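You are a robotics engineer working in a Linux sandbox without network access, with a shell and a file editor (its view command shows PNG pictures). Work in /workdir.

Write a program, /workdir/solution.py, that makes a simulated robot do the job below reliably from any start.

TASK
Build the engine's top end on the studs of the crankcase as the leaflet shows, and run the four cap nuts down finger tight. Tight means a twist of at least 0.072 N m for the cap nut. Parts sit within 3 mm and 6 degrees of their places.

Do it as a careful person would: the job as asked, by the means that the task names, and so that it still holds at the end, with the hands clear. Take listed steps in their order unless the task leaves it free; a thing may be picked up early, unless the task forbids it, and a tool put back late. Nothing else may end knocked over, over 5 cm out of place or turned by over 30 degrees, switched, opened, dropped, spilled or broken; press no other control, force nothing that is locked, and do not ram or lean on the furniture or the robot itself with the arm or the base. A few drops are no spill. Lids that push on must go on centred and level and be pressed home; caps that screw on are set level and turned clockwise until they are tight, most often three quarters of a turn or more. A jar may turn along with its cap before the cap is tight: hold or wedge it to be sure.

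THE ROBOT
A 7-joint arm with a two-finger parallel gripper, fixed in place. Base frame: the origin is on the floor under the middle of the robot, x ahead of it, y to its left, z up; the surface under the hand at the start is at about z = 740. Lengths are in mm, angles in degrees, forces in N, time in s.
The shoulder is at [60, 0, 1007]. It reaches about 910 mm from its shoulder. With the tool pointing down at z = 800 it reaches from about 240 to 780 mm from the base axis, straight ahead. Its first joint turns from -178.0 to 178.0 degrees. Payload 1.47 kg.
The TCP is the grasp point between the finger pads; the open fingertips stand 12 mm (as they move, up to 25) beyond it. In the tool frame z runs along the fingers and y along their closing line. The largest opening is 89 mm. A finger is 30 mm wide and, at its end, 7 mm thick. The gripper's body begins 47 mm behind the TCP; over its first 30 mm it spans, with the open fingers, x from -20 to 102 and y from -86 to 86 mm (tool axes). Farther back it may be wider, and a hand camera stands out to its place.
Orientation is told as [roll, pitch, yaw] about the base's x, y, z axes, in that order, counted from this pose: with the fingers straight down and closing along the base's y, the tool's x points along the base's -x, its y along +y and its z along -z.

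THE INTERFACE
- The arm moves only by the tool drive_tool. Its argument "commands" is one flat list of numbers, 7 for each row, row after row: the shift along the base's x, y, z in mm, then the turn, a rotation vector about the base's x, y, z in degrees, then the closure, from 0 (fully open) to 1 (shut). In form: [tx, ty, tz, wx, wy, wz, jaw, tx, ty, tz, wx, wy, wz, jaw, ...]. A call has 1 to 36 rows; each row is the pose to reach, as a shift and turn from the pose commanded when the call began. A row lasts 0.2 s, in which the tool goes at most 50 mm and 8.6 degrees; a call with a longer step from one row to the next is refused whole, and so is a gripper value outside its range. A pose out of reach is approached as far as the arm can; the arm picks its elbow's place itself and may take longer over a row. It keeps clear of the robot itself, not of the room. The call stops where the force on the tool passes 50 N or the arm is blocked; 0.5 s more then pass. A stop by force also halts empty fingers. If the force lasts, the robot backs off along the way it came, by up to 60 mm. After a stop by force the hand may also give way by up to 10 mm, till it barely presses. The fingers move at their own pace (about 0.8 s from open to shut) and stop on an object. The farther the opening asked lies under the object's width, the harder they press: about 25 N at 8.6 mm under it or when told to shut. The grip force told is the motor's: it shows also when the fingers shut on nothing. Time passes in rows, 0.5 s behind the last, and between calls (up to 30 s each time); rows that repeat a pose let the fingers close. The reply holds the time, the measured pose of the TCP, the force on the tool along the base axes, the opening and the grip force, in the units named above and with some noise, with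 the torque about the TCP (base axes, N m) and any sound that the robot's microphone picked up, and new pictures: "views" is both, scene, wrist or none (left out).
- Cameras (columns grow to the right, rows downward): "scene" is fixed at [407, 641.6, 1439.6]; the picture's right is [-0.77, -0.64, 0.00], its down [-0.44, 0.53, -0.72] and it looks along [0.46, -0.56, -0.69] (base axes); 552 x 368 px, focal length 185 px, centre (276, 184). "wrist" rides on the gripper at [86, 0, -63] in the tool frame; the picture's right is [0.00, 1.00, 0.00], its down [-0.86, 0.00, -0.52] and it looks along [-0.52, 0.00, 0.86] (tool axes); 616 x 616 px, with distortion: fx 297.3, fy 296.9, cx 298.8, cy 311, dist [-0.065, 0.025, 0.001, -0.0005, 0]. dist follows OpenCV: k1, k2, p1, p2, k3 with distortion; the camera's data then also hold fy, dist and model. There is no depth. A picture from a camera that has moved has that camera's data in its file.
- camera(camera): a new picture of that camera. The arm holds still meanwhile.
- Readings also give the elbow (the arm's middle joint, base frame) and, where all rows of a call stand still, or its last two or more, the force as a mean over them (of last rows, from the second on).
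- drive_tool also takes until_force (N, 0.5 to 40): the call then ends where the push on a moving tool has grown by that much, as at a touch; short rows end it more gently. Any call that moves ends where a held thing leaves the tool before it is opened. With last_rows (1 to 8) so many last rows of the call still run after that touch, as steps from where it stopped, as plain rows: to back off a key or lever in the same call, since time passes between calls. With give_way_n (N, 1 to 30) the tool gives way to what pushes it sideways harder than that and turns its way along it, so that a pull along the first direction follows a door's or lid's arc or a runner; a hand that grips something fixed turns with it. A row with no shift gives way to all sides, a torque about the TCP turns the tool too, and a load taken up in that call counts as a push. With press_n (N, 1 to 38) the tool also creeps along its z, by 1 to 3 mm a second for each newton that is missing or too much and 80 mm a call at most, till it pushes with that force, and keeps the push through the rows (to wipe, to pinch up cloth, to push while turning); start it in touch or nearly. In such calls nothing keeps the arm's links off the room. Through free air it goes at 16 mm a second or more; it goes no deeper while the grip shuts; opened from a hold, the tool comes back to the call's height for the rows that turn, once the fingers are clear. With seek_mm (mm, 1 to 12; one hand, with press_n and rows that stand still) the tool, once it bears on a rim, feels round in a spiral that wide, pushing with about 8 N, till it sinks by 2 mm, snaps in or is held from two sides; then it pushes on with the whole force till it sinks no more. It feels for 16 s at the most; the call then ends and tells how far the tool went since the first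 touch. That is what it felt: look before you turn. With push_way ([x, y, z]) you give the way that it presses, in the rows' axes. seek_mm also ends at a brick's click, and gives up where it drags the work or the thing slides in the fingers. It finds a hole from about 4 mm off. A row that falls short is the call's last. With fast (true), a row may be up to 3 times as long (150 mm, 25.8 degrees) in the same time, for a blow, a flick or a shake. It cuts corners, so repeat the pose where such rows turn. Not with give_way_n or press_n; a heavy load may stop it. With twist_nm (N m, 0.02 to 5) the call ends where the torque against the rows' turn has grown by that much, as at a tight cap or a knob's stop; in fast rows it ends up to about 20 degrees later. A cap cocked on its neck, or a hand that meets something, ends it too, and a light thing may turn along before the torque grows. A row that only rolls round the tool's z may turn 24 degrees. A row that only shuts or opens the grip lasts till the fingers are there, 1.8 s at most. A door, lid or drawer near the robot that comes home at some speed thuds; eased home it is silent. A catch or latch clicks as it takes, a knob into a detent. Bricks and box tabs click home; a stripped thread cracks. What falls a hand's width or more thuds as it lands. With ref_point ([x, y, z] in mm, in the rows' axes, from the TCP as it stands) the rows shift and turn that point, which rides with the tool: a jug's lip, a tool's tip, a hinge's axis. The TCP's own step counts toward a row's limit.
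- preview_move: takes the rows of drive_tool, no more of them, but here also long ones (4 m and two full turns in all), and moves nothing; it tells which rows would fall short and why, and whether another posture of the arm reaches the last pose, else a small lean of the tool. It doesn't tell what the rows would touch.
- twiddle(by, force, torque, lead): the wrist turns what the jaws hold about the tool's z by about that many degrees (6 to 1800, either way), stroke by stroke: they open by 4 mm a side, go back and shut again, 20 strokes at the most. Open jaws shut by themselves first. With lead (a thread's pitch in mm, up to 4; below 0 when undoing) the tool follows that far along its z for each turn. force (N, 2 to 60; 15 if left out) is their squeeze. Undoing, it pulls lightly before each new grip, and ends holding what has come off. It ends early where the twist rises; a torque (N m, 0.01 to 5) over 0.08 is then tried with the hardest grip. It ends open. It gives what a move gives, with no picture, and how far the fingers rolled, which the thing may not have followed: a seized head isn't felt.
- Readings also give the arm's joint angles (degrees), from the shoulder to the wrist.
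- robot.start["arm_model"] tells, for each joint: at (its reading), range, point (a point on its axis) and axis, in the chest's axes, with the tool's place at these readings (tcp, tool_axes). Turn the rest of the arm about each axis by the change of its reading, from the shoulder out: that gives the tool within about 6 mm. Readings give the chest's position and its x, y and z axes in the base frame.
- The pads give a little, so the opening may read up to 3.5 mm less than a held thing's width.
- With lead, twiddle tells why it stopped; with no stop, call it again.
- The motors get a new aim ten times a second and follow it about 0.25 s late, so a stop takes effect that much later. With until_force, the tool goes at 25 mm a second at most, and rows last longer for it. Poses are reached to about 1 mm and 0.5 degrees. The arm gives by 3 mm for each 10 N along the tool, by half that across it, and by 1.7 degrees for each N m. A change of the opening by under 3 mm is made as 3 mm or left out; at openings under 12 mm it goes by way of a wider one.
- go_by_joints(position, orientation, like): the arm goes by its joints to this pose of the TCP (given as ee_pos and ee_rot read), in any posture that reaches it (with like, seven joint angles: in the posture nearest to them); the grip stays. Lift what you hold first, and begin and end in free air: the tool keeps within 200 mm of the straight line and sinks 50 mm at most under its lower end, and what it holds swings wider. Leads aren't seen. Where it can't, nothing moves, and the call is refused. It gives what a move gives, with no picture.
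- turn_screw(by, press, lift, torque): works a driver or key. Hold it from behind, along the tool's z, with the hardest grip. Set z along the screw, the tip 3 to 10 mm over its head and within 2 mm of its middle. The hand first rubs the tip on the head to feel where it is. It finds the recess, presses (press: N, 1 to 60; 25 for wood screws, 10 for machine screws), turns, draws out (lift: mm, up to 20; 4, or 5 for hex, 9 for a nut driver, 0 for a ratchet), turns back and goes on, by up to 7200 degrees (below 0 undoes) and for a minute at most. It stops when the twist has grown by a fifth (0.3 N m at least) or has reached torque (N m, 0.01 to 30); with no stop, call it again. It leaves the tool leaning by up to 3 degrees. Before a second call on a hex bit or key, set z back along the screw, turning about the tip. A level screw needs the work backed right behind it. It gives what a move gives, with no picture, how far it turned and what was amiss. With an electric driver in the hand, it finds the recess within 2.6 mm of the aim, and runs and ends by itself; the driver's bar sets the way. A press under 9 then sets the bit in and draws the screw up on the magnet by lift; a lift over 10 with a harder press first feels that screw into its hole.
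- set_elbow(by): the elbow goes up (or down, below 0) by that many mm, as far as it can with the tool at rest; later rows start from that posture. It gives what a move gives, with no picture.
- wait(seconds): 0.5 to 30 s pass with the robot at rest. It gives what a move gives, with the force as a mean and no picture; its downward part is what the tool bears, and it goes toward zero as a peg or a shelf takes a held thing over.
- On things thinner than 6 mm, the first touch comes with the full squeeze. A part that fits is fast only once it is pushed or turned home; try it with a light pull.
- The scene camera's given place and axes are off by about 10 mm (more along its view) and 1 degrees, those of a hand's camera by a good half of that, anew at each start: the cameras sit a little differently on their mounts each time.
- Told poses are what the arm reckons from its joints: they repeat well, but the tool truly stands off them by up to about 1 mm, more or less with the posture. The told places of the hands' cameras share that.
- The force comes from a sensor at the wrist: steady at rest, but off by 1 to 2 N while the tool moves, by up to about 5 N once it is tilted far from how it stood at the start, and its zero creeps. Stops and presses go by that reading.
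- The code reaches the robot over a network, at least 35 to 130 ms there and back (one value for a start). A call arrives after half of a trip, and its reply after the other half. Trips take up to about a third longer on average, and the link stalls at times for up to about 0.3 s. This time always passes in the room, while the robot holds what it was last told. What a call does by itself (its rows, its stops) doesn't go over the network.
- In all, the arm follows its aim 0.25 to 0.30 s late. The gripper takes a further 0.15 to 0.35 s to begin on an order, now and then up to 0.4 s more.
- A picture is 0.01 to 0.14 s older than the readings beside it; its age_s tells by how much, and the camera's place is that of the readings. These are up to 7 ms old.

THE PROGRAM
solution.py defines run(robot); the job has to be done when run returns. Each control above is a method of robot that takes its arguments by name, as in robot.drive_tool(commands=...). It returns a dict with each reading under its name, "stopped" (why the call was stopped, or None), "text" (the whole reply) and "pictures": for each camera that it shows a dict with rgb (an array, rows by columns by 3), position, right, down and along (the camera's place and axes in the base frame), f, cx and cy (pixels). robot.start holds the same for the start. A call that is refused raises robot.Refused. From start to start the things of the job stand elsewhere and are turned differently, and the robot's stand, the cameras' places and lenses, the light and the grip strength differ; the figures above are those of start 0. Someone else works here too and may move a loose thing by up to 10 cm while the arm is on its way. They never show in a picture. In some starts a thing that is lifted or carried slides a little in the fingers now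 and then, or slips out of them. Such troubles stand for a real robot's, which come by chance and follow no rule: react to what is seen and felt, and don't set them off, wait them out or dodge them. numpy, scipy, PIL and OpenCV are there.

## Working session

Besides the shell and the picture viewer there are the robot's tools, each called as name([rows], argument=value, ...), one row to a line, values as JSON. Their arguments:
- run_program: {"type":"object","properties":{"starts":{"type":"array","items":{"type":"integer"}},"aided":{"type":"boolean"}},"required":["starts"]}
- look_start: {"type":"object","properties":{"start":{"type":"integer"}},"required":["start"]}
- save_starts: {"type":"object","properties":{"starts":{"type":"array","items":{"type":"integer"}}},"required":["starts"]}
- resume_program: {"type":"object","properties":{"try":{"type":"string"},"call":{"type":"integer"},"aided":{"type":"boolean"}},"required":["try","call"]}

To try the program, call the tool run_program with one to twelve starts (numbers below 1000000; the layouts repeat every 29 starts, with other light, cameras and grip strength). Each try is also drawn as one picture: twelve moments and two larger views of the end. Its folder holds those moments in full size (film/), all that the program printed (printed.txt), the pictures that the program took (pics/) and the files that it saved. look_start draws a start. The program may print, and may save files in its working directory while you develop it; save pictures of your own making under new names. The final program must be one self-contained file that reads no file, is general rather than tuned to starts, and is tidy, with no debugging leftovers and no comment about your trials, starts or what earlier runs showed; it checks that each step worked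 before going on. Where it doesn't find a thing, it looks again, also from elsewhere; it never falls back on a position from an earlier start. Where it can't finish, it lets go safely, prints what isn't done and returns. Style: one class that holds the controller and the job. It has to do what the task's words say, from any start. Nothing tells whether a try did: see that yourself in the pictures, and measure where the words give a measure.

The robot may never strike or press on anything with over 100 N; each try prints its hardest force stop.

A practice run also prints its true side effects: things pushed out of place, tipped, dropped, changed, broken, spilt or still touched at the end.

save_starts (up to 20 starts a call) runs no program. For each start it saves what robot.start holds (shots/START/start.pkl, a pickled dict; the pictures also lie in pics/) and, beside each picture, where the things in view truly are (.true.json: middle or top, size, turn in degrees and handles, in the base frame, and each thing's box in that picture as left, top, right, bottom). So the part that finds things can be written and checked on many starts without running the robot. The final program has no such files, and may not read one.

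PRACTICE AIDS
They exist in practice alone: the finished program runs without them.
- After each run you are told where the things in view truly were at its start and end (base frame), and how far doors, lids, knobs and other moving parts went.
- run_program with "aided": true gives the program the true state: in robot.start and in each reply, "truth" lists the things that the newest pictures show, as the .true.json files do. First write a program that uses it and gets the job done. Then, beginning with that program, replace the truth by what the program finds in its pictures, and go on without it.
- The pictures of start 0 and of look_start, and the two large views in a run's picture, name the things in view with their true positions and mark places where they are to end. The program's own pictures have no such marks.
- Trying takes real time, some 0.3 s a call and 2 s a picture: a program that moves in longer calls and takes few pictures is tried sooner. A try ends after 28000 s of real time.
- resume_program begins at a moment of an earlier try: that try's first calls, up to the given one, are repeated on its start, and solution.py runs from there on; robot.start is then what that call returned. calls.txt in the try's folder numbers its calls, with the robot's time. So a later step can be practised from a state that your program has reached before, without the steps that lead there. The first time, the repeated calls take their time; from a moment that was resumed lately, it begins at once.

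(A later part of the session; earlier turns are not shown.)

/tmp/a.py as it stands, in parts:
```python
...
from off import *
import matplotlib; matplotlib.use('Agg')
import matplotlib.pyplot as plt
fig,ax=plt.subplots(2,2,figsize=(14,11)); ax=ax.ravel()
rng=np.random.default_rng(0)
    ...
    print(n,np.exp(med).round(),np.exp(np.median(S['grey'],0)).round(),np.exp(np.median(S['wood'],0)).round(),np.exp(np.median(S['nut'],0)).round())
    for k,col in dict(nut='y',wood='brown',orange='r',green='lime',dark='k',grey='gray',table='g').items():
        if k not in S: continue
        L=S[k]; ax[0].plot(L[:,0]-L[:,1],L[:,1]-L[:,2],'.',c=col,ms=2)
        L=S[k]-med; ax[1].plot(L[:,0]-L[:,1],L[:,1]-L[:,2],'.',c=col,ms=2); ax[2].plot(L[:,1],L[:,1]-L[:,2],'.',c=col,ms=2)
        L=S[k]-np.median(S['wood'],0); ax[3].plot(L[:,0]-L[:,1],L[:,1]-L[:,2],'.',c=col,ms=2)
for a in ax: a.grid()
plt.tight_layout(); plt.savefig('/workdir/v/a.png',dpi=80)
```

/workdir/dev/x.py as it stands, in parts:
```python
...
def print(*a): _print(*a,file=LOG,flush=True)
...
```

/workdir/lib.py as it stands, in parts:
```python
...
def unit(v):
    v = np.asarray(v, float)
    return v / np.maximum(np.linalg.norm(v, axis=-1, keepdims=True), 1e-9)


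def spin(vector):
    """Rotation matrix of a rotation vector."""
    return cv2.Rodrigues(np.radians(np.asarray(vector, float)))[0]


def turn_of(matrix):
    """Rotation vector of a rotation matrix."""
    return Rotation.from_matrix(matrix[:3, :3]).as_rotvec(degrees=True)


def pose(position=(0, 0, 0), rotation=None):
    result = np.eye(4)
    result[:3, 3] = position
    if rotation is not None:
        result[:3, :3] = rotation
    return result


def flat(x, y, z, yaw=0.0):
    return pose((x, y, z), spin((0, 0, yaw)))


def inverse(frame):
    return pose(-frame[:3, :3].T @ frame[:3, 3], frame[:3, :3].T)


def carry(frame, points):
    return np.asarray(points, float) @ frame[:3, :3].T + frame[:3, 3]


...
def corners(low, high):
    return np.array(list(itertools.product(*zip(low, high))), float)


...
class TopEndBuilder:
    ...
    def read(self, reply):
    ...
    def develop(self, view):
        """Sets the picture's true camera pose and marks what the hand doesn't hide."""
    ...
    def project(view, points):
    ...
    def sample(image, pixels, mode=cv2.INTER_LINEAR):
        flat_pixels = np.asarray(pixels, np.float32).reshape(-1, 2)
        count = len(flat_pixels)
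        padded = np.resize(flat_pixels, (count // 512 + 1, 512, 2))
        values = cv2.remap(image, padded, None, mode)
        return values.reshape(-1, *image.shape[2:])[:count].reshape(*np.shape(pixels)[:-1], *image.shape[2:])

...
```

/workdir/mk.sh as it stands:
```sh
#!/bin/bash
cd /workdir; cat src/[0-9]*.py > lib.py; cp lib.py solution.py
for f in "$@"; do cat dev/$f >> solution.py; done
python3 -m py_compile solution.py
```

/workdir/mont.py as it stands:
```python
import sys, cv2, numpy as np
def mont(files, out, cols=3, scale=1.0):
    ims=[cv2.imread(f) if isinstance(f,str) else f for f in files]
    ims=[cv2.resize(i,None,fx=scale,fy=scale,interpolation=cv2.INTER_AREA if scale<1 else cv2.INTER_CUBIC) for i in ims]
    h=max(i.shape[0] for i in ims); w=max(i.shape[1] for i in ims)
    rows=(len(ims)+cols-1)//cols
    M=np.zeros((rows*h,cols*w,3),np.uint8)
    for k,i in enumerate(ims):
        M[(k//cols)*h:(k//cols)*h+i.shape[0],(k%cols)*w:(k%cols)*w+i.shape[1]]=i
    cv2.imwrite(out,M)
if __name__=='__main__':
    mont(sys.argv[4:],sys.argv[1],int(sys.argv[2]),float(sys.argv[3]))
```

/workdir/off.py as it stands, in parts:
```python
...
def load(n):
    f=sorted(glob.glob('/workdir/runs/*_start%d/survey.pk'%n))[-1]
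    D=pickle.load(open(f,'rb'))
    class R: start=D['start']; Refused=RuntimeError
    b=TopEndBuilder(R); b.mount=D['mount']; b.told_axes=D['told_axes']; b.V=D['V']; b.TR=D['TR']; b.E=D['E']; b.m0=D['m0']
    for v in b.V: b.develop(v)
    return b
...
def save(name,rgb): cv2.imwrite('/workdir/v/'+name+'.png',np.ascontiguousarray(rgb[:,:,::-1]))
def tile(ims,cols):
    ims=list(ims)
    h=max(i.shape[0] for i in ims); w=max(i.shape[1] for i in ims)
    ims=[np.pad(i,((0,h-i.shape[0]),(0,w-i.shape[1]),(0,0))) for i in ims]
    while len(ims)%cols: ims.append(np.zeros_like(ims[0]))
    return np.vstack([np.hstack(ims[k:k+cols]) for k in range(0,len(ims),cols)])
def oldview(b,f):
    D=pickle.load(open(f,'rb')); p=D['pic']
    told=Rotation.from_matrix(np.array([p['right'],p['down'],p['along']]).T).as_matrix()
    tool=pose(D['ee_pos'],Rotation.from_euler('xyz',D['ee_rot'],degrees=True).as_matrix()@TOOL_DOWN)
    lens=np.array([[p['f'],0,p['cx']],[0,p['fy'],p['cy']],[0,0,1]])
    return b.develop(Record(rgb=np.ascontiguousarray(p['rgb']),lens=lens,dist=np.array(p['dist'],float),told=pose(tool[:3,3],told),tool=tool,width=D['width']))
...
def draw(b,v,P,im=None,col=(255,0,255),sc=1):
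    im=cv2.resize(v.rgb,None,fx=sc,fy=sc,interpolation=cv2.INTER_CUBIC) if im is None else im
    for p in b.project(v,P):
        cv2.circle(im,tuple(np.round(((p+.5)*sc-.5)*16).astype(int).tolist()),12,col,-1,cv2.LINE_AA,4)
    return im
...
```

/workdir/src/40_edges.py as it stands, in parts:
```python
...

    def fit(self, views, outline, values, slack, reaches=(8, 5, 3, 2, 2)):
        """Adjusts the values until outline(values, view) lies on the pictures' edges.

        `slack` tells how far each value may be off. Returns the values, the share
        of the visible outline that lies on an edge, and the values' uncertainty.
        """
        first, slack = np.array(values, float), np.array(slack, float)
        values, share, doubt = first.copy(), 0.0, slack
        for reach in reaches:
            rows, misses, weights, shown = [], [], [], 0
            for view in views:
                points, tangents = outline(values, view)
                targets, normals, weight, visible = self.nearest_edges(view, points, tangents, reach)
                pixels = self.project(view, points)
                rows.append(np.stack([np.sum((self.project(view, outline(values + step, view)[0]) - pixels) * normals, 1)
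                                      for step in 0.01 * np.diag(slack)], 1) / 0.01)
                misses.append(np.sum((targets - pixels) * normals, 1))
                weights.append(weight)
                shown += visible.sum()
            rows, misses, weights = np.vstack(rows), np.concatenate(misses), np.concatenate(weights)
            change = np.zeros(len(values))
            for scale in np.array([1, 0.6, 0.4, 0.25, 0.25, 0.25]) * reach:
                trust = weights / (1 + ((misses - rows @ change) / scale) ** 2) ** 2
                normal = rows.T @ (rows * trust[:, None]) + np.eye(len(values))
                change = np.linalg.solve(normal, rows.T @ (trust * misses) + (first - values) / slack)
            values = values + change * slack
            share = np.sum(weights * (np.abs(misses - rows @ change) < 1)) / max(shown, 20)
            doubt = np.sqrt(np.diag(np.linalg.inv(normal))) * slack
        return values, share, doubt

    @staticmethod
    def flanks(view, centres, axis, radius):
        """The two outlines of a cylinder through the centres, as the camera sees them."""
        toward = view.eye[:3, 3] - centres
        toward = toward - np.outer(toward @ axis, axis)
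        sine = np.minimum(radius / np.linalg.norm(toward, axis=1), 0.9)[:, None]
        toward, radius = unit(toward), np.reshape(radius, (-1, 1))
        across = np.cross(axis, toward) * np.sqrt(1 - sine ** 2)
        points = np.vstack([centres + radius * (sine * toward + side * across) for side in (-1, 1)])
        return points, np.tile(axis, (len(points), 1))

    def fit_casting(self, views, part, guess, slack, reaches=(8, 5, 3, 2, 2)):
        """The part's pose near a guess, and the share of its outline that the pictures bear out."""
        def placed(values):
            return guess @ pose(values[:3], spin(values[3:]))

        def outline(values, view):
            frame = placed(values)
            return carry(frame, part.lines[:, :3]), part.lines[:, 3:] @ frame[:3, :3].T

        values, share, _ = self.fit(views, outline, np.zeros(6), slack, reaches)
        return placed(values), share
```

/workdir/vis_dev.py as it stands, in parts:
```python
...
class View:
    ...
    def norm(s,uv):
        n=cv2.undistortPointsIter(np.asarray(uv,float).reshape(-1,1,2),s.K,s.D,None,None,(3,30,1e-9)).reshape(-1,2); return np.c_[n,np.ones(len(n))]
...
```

View /workdir/v/a.png

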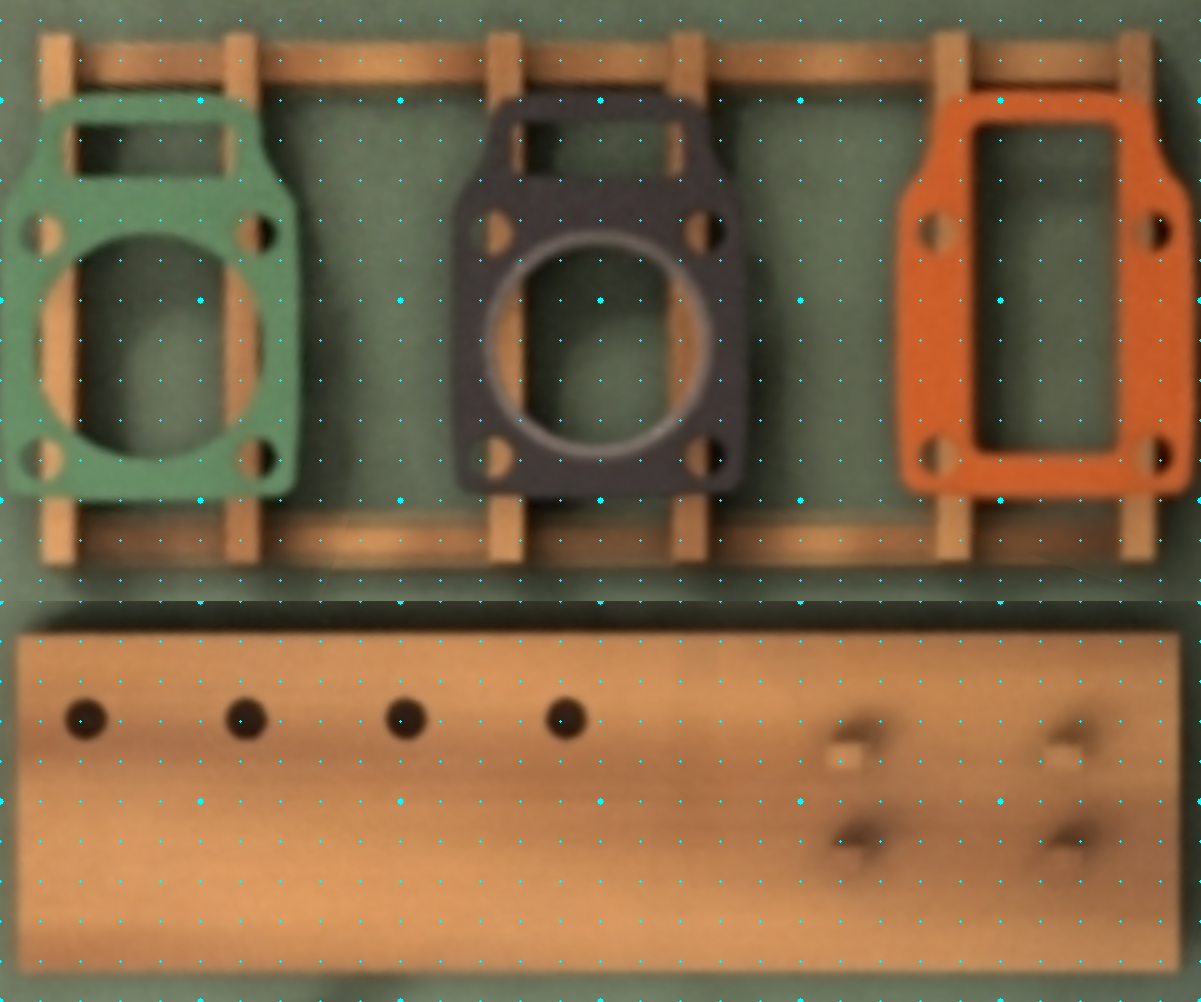

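```bash
cd /workdir; cat >> off.py <<'E'
class Plot:
    def __init__(s,x0,x1,y0,y1,w=500,h=400,g=.2):
        s.r=(x0,x1,y0,y1); s.im=np.full((h,w,3),255,np.uint8); s.w,s.h=w,h
        for x in np.arange(np.ceil(x0/g)*g,x1,g): a=s.p(x,y0); cv2.line(s.im,(a[0],0),(a[0],h),(220,)*3); cv2.putText(s.im,'%.1f'%x,(a[0],h-3),0,.35,(0,0,0))
        for y in np.arange(np.ceil(y0/g)*g,y1,g): a=s.p(x0,y); cv2.line(s.im,(0,a[1]),(w,a[1]),(220,)*3); cv2.putText(s.im,'%.1f'%y,(0,a[1]),0,.35,(0,0,0))
    def p(s,x,y): x0,x1,y0,y1=s.r; return int((x-x0)/(x1-x0)*s.w),int((y1-y)/(y1-y0)*s.h)
    def dots(s,X,Y,c):
        for x,y in zip(X,Y): cv2.circle(s.im,s.p(x,y),1,c,-1)
E
python3 - <<'E'
s=open('/tmp/a.py').read()
s=s.replace("import matplotlib; matplotlib.use('Agg')\nimport matplotlib.pyplot as plt\nfig,ax=plt.subplots(2,2,figsize=(14,11)); ax=ax.ravel()","ax=[Plot(-.6,1.2,-.2,1.9),Plot(-.6,1.2,-.4,1.7),Plot(-1.4,1,-.4,1.7),Plot(-1,.8,-.8,1.3)]")
s=s.replace("nut='y',wood='brown',orange='r',green='lime',dark='k',grey='gray',table='g'","nut=(200,180,0),wood=(120,60,20),orange=(255,0,0),green=(0,255,0),dark=(0,0,0),grey=(150,150,150),table=(0,110,0)")
s=s.replace(".plot(",".dots(").replace(",'.',c=col,ms=2",",col")
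s=s[:s.index("for a in ax")]+"save('a',tile([a.im for a in ax],2))\n"
open('/tmp/a.py','w').write(s)
E
python3 /tmp/a.py
```

```text
0 [91. 93. 73.] [158. 142. 132.] [190. 130.  82.] [113.  83.  35.]
1 [81. 87. 70.] [137. 124. 115.] [149. 106.  70.] [105.  78.  31.]
2 [93. 96. 71.] [215. 193. 171.] [152. 106.  66.] [137. 100.  38.]
3 [85. 90. 71.] [174. 157. 141.] [166. 118.  78.] [143. 108.  45.]
4 [80. 86. 71.] [178. 166. 156.] [156. 113.  79.] [145. 117.  60.]
5 [86. 96. 78.] [205. 196. 186.] [154. 114.  76.] [158. 123.  55.]
6 [ 97. 108.  89.] [231. 220. 209.] [172. 132.  91.] [162. 133.  63.]
7 [91. 99. 79.] [177. 167. 157.] [167. 123.  83.] [130. 101.  41.]
8 [ 95. 106.  82.] [211. 207. 187.] [159. 119.  77.] [143. 113.  46.]
10 [79. 90. 73.] [176. 169. 159.] [150. 112.  76.] [125. 100.  43.]
12 [83. 92. 76.] [174. 165. 158.] [144. 108.  74.] [138. 109.  50.]
14 [87. 95. 76.] [185. 175. 164.] [164. 118.  79.] [143. 112.  48.]
16 [89. 94. 77.] [176. 163. 156.] [163. 116.  77.] [147. 114.  52.]
17 [87. 92. 75.] [212. 200. 191.] [153. 108.  74.] [129.  98.  43.]
18 [84. 90. 69.] [180. 163. 146.] [153. 107.  67.] [136. 101.  42.]
19 [92. 97. 74.] [211. 189. 167.] [160. 113.  71.] [134. 100.  40.]
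```

View /workdir/v/a.png

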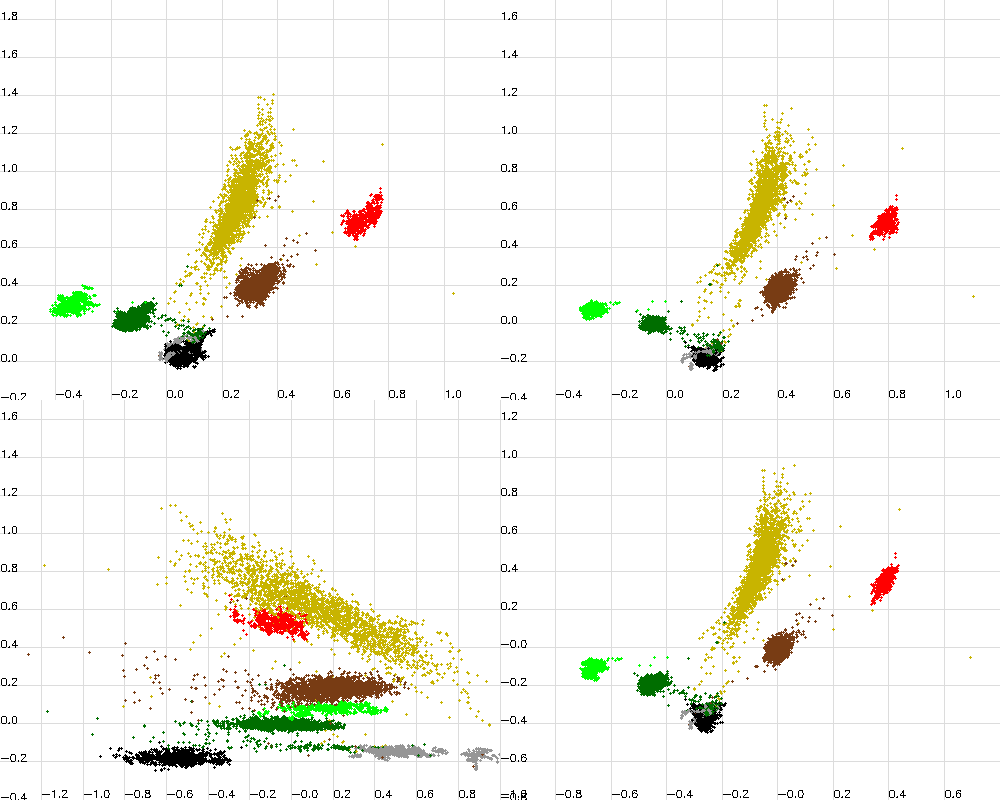

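```bash
cd /workdir
cat > src/05_parts.py <<'E'

def stroke(vertices, z=0.0):
    """Points and tangents along a line of (x, y) vertices."""
    vertices = np.c_[vertices, np.full(len(vertices), z)]
    pieces = []
    for start, end in zip(vertices, vertices[1:]):
        count = int(np.linalg.norm(end - start) / 2.5) + 1
        parts = (np.arange(count)[:, None] + 0.5) / count
        pieces.append(np.c_[start + parts * (end - start), np.tile(unit(end - start), (count, 1))])
    return np.vstack(pieces)


def ring(x, y, radius, z=0.0):
    angles = np.linspace(0, 2 * np.pi, int(2 * radius) + 12, endpoint=False)
    cos, sin, zero = np.cos(angles), np.sin(angles), np.zeros_like(angles)
    return np.c_[x + radius * cos, y + radius * sin, z + zero, -sin, cos, zero]


def both_sides(vertices, z=0.0):
    return [stroke(np.multiply(vertices, (1, side)), z) for side in (1, -1)]


def window(left, right, half):
    return both_sides([(left, 0), (left, half - 2), (left + 2, half), (right - 2, half), (right, half - 2), (right, 0)])


def box(left, right, half, top=0.0, y=0.0, depth=0.0):
    return corners((left, y - half, top - depth), (right, y + half, top))


def flat_part(name, height, lines, solids, tint=None):
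    """A part known by the lines of its top face. A solid is a convex outline followed by its openings."""
    return Record(name=name, height=height, lines=np.vstack(lines), solids=solids, tint=tint, profile=None)


def turned_part(name, profile, rims):
    """A part known by its (z, radius) profile and the rims that show; its origin is on its axis."""
    profile = np.array(profile, float)
    cloud = np.vstack([ring(0, 0, radius, z) for z, radius in profile])[:, :3]
    return Record(name=name, height=profile[-1, 0], lines=np.vstack([ring(0, 0, radius, z) for z, radius in rims]),
                  solids=[[cloud]], tint=None, profile=profile)


def gasket(name, height, openings, lines, tint):
    outlines = [np.vstack(outline)[:, :3] for outline in [RIM] + openings]
    return flat_part(name, height, RIM + WIDE_HOLES + sum(openings, lines), [outlines], tint)


DECK, PISTON_TOP, STUD_TIP = 100.0, 39.0, 153.5
STUDS = np.array([(28.0, 27.0), (-28.0, -27.0), (28.0, -27.0), (-28.0, 27.0)])
RIM = both_sides([(-63.1, 0), (-62.1, 23.8), (-58.2, 27.2), (-50.5, 28.1), (-43.4, 31), (-34.4, 36.3), (-15, 37.1),
                  (15, 37.1), (34.5, 35.9), (37.3, 32.4), (38.3, 0)])
TUNNEL = window(-55.7, -42.2, 20.6)
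WIDE_HOLES = [ring(x, y, 5.1) for x, y in STUDS]
HOLES = [ring(x, y, 3.5) for x, y in STUDS]
BOSSES = [ring(x, y, 8.0) for x, y in STUDS]
RAILS = (-135, -89, -23, 23, 89, 135)

BASE_GASKET = gasket("base gasket", 1.0, [TUNNEL, [ring(0, 0, 28.2)]], [], (-0.35, 0.3))
FIRE_GASKET = gasket("fire ring gasket", 1.5, [TUNNEL, [ring(0, 0, 25.2)]], [ring(0, 0, 28.5)], (0.07, 0.05))
COVER_GASKET = gasket("cover gasket", 1.0, [window(-55.7, 28, 18.6)], [], (0.72, 0.75))
BARREL = flat_part("barrel", 76.0, RIM + TUNNEL + WIDE_HOLES[:2] + HOLES[2:] + [ring(0, 0, 25.0)],
                   [[box(-63, 47.5, 46, depth=76)]])
HEAD = flat_part("head", 52.0,
                 RIM + HOLES + both_sides([(-56, 0), (-56, 16.7), (-54, 18.7), (-38, 18.7), (-38, 13)])
                 + both_sides([(-28, 13), (-28, 18.7), (16, 18.7), (16, 13)]) + both_sides([(27.7, 0), (27.7, 16)]),
                 [[box(-63, 47.5, 46, depth=52), box(-27, 15, 18.7)], [box(-27, 15, 18.7, -19.5)]])
COVER = flat_part("cover", 25.0,
                  [boss[np.abs(boss[:, 1]) > 22] for boss in BOSSES] + HOLES
                  + both_sides([(-58.4, 0), (-58.4, 21.5), (-35, 21.5)]) + both_sides([(-21, 21.5), (21, 21.5)])
                  + both_sides([(31.5, 0), (31.5, 19)]),
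                  [[box(-63, 38, 37, -21, depth=4)], [box(-59, 32, 22)]] + [[boss[:, :3]] for boss in BOSSES])
BLOCK = flat_part("block", 12.0,
                  both_sides([(-145, 0), (-145, 42), (145, 42), (145, 0)])
                  + [ring(x, 20, 5.1) for x in (-128, -88, -48, -8)],
                  [[box(-145, 145, 42)]] + [[box(x - 5, x + 5, 3.5, 7, y)] for x in (62, 116) for y in (-11, 11)])
RACK = flat_part("rack", 12.0,
                 [stroke([(side * 52, y - 4), (side * 66, y - 4), (side * 66, y + 4), (side * 52, y + 4)])
                  for y in RAILS for side in (-1, 1)]
                 + [stroke([(x, -130), (x, 130)], -6) for x in (-64, -54, 54, 64)],
                 [[box(-66, 66, 4, 0, y)] for y in RAILS] + [[box(x - 5, x + 5, 139, -5)] for x in (-59, 59)])
CRANKCASE = flat_part("crankcase", DECK, RIM + TUNNEL + [ring(0, 0, 25.0, PISTON_TOP)],
                      [[box(-98, 88, 72, 8 - DECK)], [box(-66, 54, 66, 36 - DECK)], [box(-68, 52, 55, -14)],
                       [box(-92, 72, 38, -14)], [box(-64, 39, 38)], [ring(0, 0, 25, PISTON_TOP)[:, :3]]]
                      + [[ring(x, y, 8, 14 - DECK)[:, :3]] for x in (-86, 76) for y in (-60, 60)]
                      + [[ring(x, y, 3, STUD_TIP)[:, :3]] for x, y in STUDS])
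DOWEL = turned_part("dowel", [(0, 5), (16, 5)], [(0, 5), (16, 5), (16, 3.4), (0, 3.4)])
NUT = turned_part("cap nut", [(0, 8), (1.5, 8), (1.5, 6.5), (9.5, 6.5), (9.5, 5.7), (12, 5.5), (14, 4.6), (15.7, 2.9),
                              (16.5, 0.5)], [(0, 8), (1.5, 8), (9.5, 6.5)])
CAMSHAFT = turned_part("camshaft", [(-39, 15.5), (-34, 15.5), (-34, 7), (-23, 7), (-23, 13), (-15, 13), (-15, 7),
                                    (-5, 7), (-5, 10), (5, 10), (5, 7), (13, 7), (13, 10), (23, 10), (23, 7), (31, 7),
                                    (31, 13), (39, 13)],
                       [(-39, 15.5), (-34, 15.5), (-23, 13), (-15, 13), (-5, 10), (5, 10), (13, 10), (23, 10),
                        (31, 13), (39, 13)])
GASKETS = (BASE_GASKET, FIRE_GASKET, COVER_GASKET)
E
python3 - <<'E'
s=open('/workdir/src/40_edges.py').read()
i=s.index("    @staticmethod\n    def flanks")
s=s[:i]+'''    @staticmethod
    def lines_of(part, eye):
        """Points and tangents of the lines that a part shows to an eye, all in the part's frame."""
        if part.profile is None:
            return part.lines
        lines = [part.lines]
        for (z0, r0), (z1, r1) in zip(part.profile, part.profile[1:]):
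            if z1 > z0:
                count = int((z1 - z0) / 1.2) + 1
                parts = (np.arange(count) + 0.5) / count
                z, radius, slope = z0 + parts * (z1 - z0), r0 + parts * (r1 - r0), (r1 - r0) / (z1 - z0)
                cosine = (radius + slope * (eye[2] - z)) / np.hypot(eye[0], eye[1])
                z, radius, cosine = (a[np.abs(cosine) < 1] for a in (z, radius, cosine))
                for side in (-1, 1):
                    angle = np.arctan2(eye[1], eye[0]) + side * np.arccos(cosine)
                    points = np.c_[radius * np.cos(angle), radius * np.sin(angle), z]
                    normals = np.c_[np.cos(angle), np.sin(angle), np.full(len(z), -slope)]
                    lines.append(np.c_[points, unit(np.cross(normals, eye - points))])
        lines = np.vstack(lines)
        probes = lines[:, None, :3] + np.arange(1.0, 30, 1.5)[:, None] * unit(eye - lines[:, :3])[:, None]
        inside = np.hypot(probes[..., 0], probes[..., 1]) + 0.1 < np.interp(probes[..., 2], *part.profile.T, 0, 0)
        return lines[~inside.any(1)]

    def fit_part(self, views, part, guess, slack, reaches=(8, 5, 3, 2, 2), axes=None):
        """The part's pose near a guess, and the share of its outline that the pictures bear out.

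        `slack` holds three shifts and three turns along `axes`, the base's if none are given.
        """
        axes = np.eye(3) if axes is None else axes[:3, :3]
        lines = {id(view): self.lines_of(part, carry(inverse(guess), view.eye[:3, 3])) for view in views}

        def placed(values):
            return pose(guess[:3, 3] + axes @ values[:3], spin(axes @ values[3:]) @ guess[:3, :3])

        def outline(values, view):
            frame, own = placed(values), lines[id(view)]
            return carry(frame, own[:, :3]), own[:, 3:] @ frame[:3, :3].T

        values, share = self.fit(views, outline, slack, reaches)
        return placed(values), share
'''
s=s.replace('''    def fit(self, views, outline, values, slack, reaches=(8, 5, 3, 2, 2)):
        """Adjusts the values until outline(values, view) lies on the pictures' edges.

        `slack` tells how far each value may be off. Returns the values, the share
        of the visible outline that lies on an edge, and the values' uncertainty.
        """
        first, slack = np.array(values, float), np.array(slack, float)
        values, share, doubt = first.copy(), 0.0, slack
''','''    def fit(self, views, outline, slack, reaches):
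        """Adjusts values, from zero, until outline(values, view) lies on the pictures' edges.

        `slack` tells how far each value may be off. Returns the values and the
        share of the visible outline that lies on an edge.
        """
        slack = np.array(slack, float)
        values, share = np.zeros(len(slack)), 0.0
''').replace("(trust * misses) + (first - values) / slack)","(trust * misses) - values / slack)").replace('''            doubt = np.sqrt(np.diag(np.linalg.inv(normal))) * slack
        return values, share, doubt''','''        return values, share''')
open('/workdir/src/40_edges.py','w').write(s)
E
./mk.sh
cat > /tmp/a.py <<'E'
import sys; sys.path.insert(0,'/workdir')
from off import *
b=load(0); ims=[]
def show(v,part,F,c,half=28,sc=5):
    L=b.lines_of(part,carry(inverse(F),v.eye[:3,3])); im=draw(b,v,carry(F,L[:,:3]),sc=sc); p=((b.project(v,c)+.5)*sc).astype(int)
    ims.append(im[max(p[1]-half*sc,0):p[1]+half*sc,max(p[0]-half*sc,0):p[0]+half*sc])
for f in ('026_start0/n0','026_start0/n1','027_start0/t4','023_start0/c0'):
    v=pickle.load(open('/workdir/runs/%s.pk'%f,'rb')); b.develop(v)
    t=min([t for t in v.truth if t['name']=='cap nut'],key=lambda t:np.linalg.norm(t['centre']-v.tool[:3,3]))
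    F=flat(*t['centre'][:2],t['foot_top_z'][0]); F2,sh=b.fit_part([v],NUT,F,[1,1,.3,.1,.1,.1],(4,3,2)); print(f,(F2-F)[:3,3],sh)
    show(v,NUT,F2,carry(F2,(0,0,8)))
for f in sorted(glob.glob('/workdir/runs/005_start0/*.pkl')):
    v=oldview(b,f)
    for t in b.TR:
        if t['name']=='hollow dowel' and np.linalg.norm(t['centre']-v.eye[:3,3])<190 and b.sample(v.clear,b.project(v,np.array([t['centre']])))[0] and len(ims)<8:
            F=flat(*t['centre'][:2],740); F2,sh=b.fit_part([v],DOWEL,F,[1,1,.3,.1,.1,.1],(4,3,2)); print(f,(F2-F)[:3,3],sh); show(v,DOWEL,F2,carry(F2,(0,0,8)))
save('a',tile(ims,4)); ims=[]
for f in ('023_start0/c0','023_start0/c2','023_start0/c5'):
    v=pickle.load(open('/workdir/runs/%s.pk'%f,'rb')); b.develop(v)
    t=[t for t in v.truth if 'camshaft' in t['name']][0]
    F=flat(*t['centre'],t['yaw'])@pose(rotation=spin((0,90,0))); F2,sh=b.fit_part([v],CAMSHAFT,F,[2,2,1,3,3,3]); print(f,(F2-F)[:3,3],turn_of(F2@inverse(F)),sh)
    show(v,CAMSHAFT,F2,F2[:3,3],93,2)
a=cv2.imread('/workdir/v/a.png')[:,:,::-1]; save('a',tile([a,tile(ims,3)],1))
E
python3 /tmp/a.py
```

```text
026_start0/n0 [-1.42 -0.26  0.07] 0.8547517776489257
026_start0/n1 [-0.21 -0.64  0.04] 0.3472426455953847
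027_start0/t4 [-0.84  1.4   0.15] 0.6103337407112122
023_start0/c0 [-0.26  0.62  0.02] 0.8275300749055632
023_start0/c0 [-0.35  0.4  -0.12] [0.79 3.17 0.23] 0.5789031517214891
023_start0/c2 [-0.79  0.43 -0.78] [1.17 3.14 0.49] 0.7939321157094594
023_start0/c5 [ 0.28  1.62 -0.19] [ 1.29 -0.    0.46] 0.5726230587579507
```

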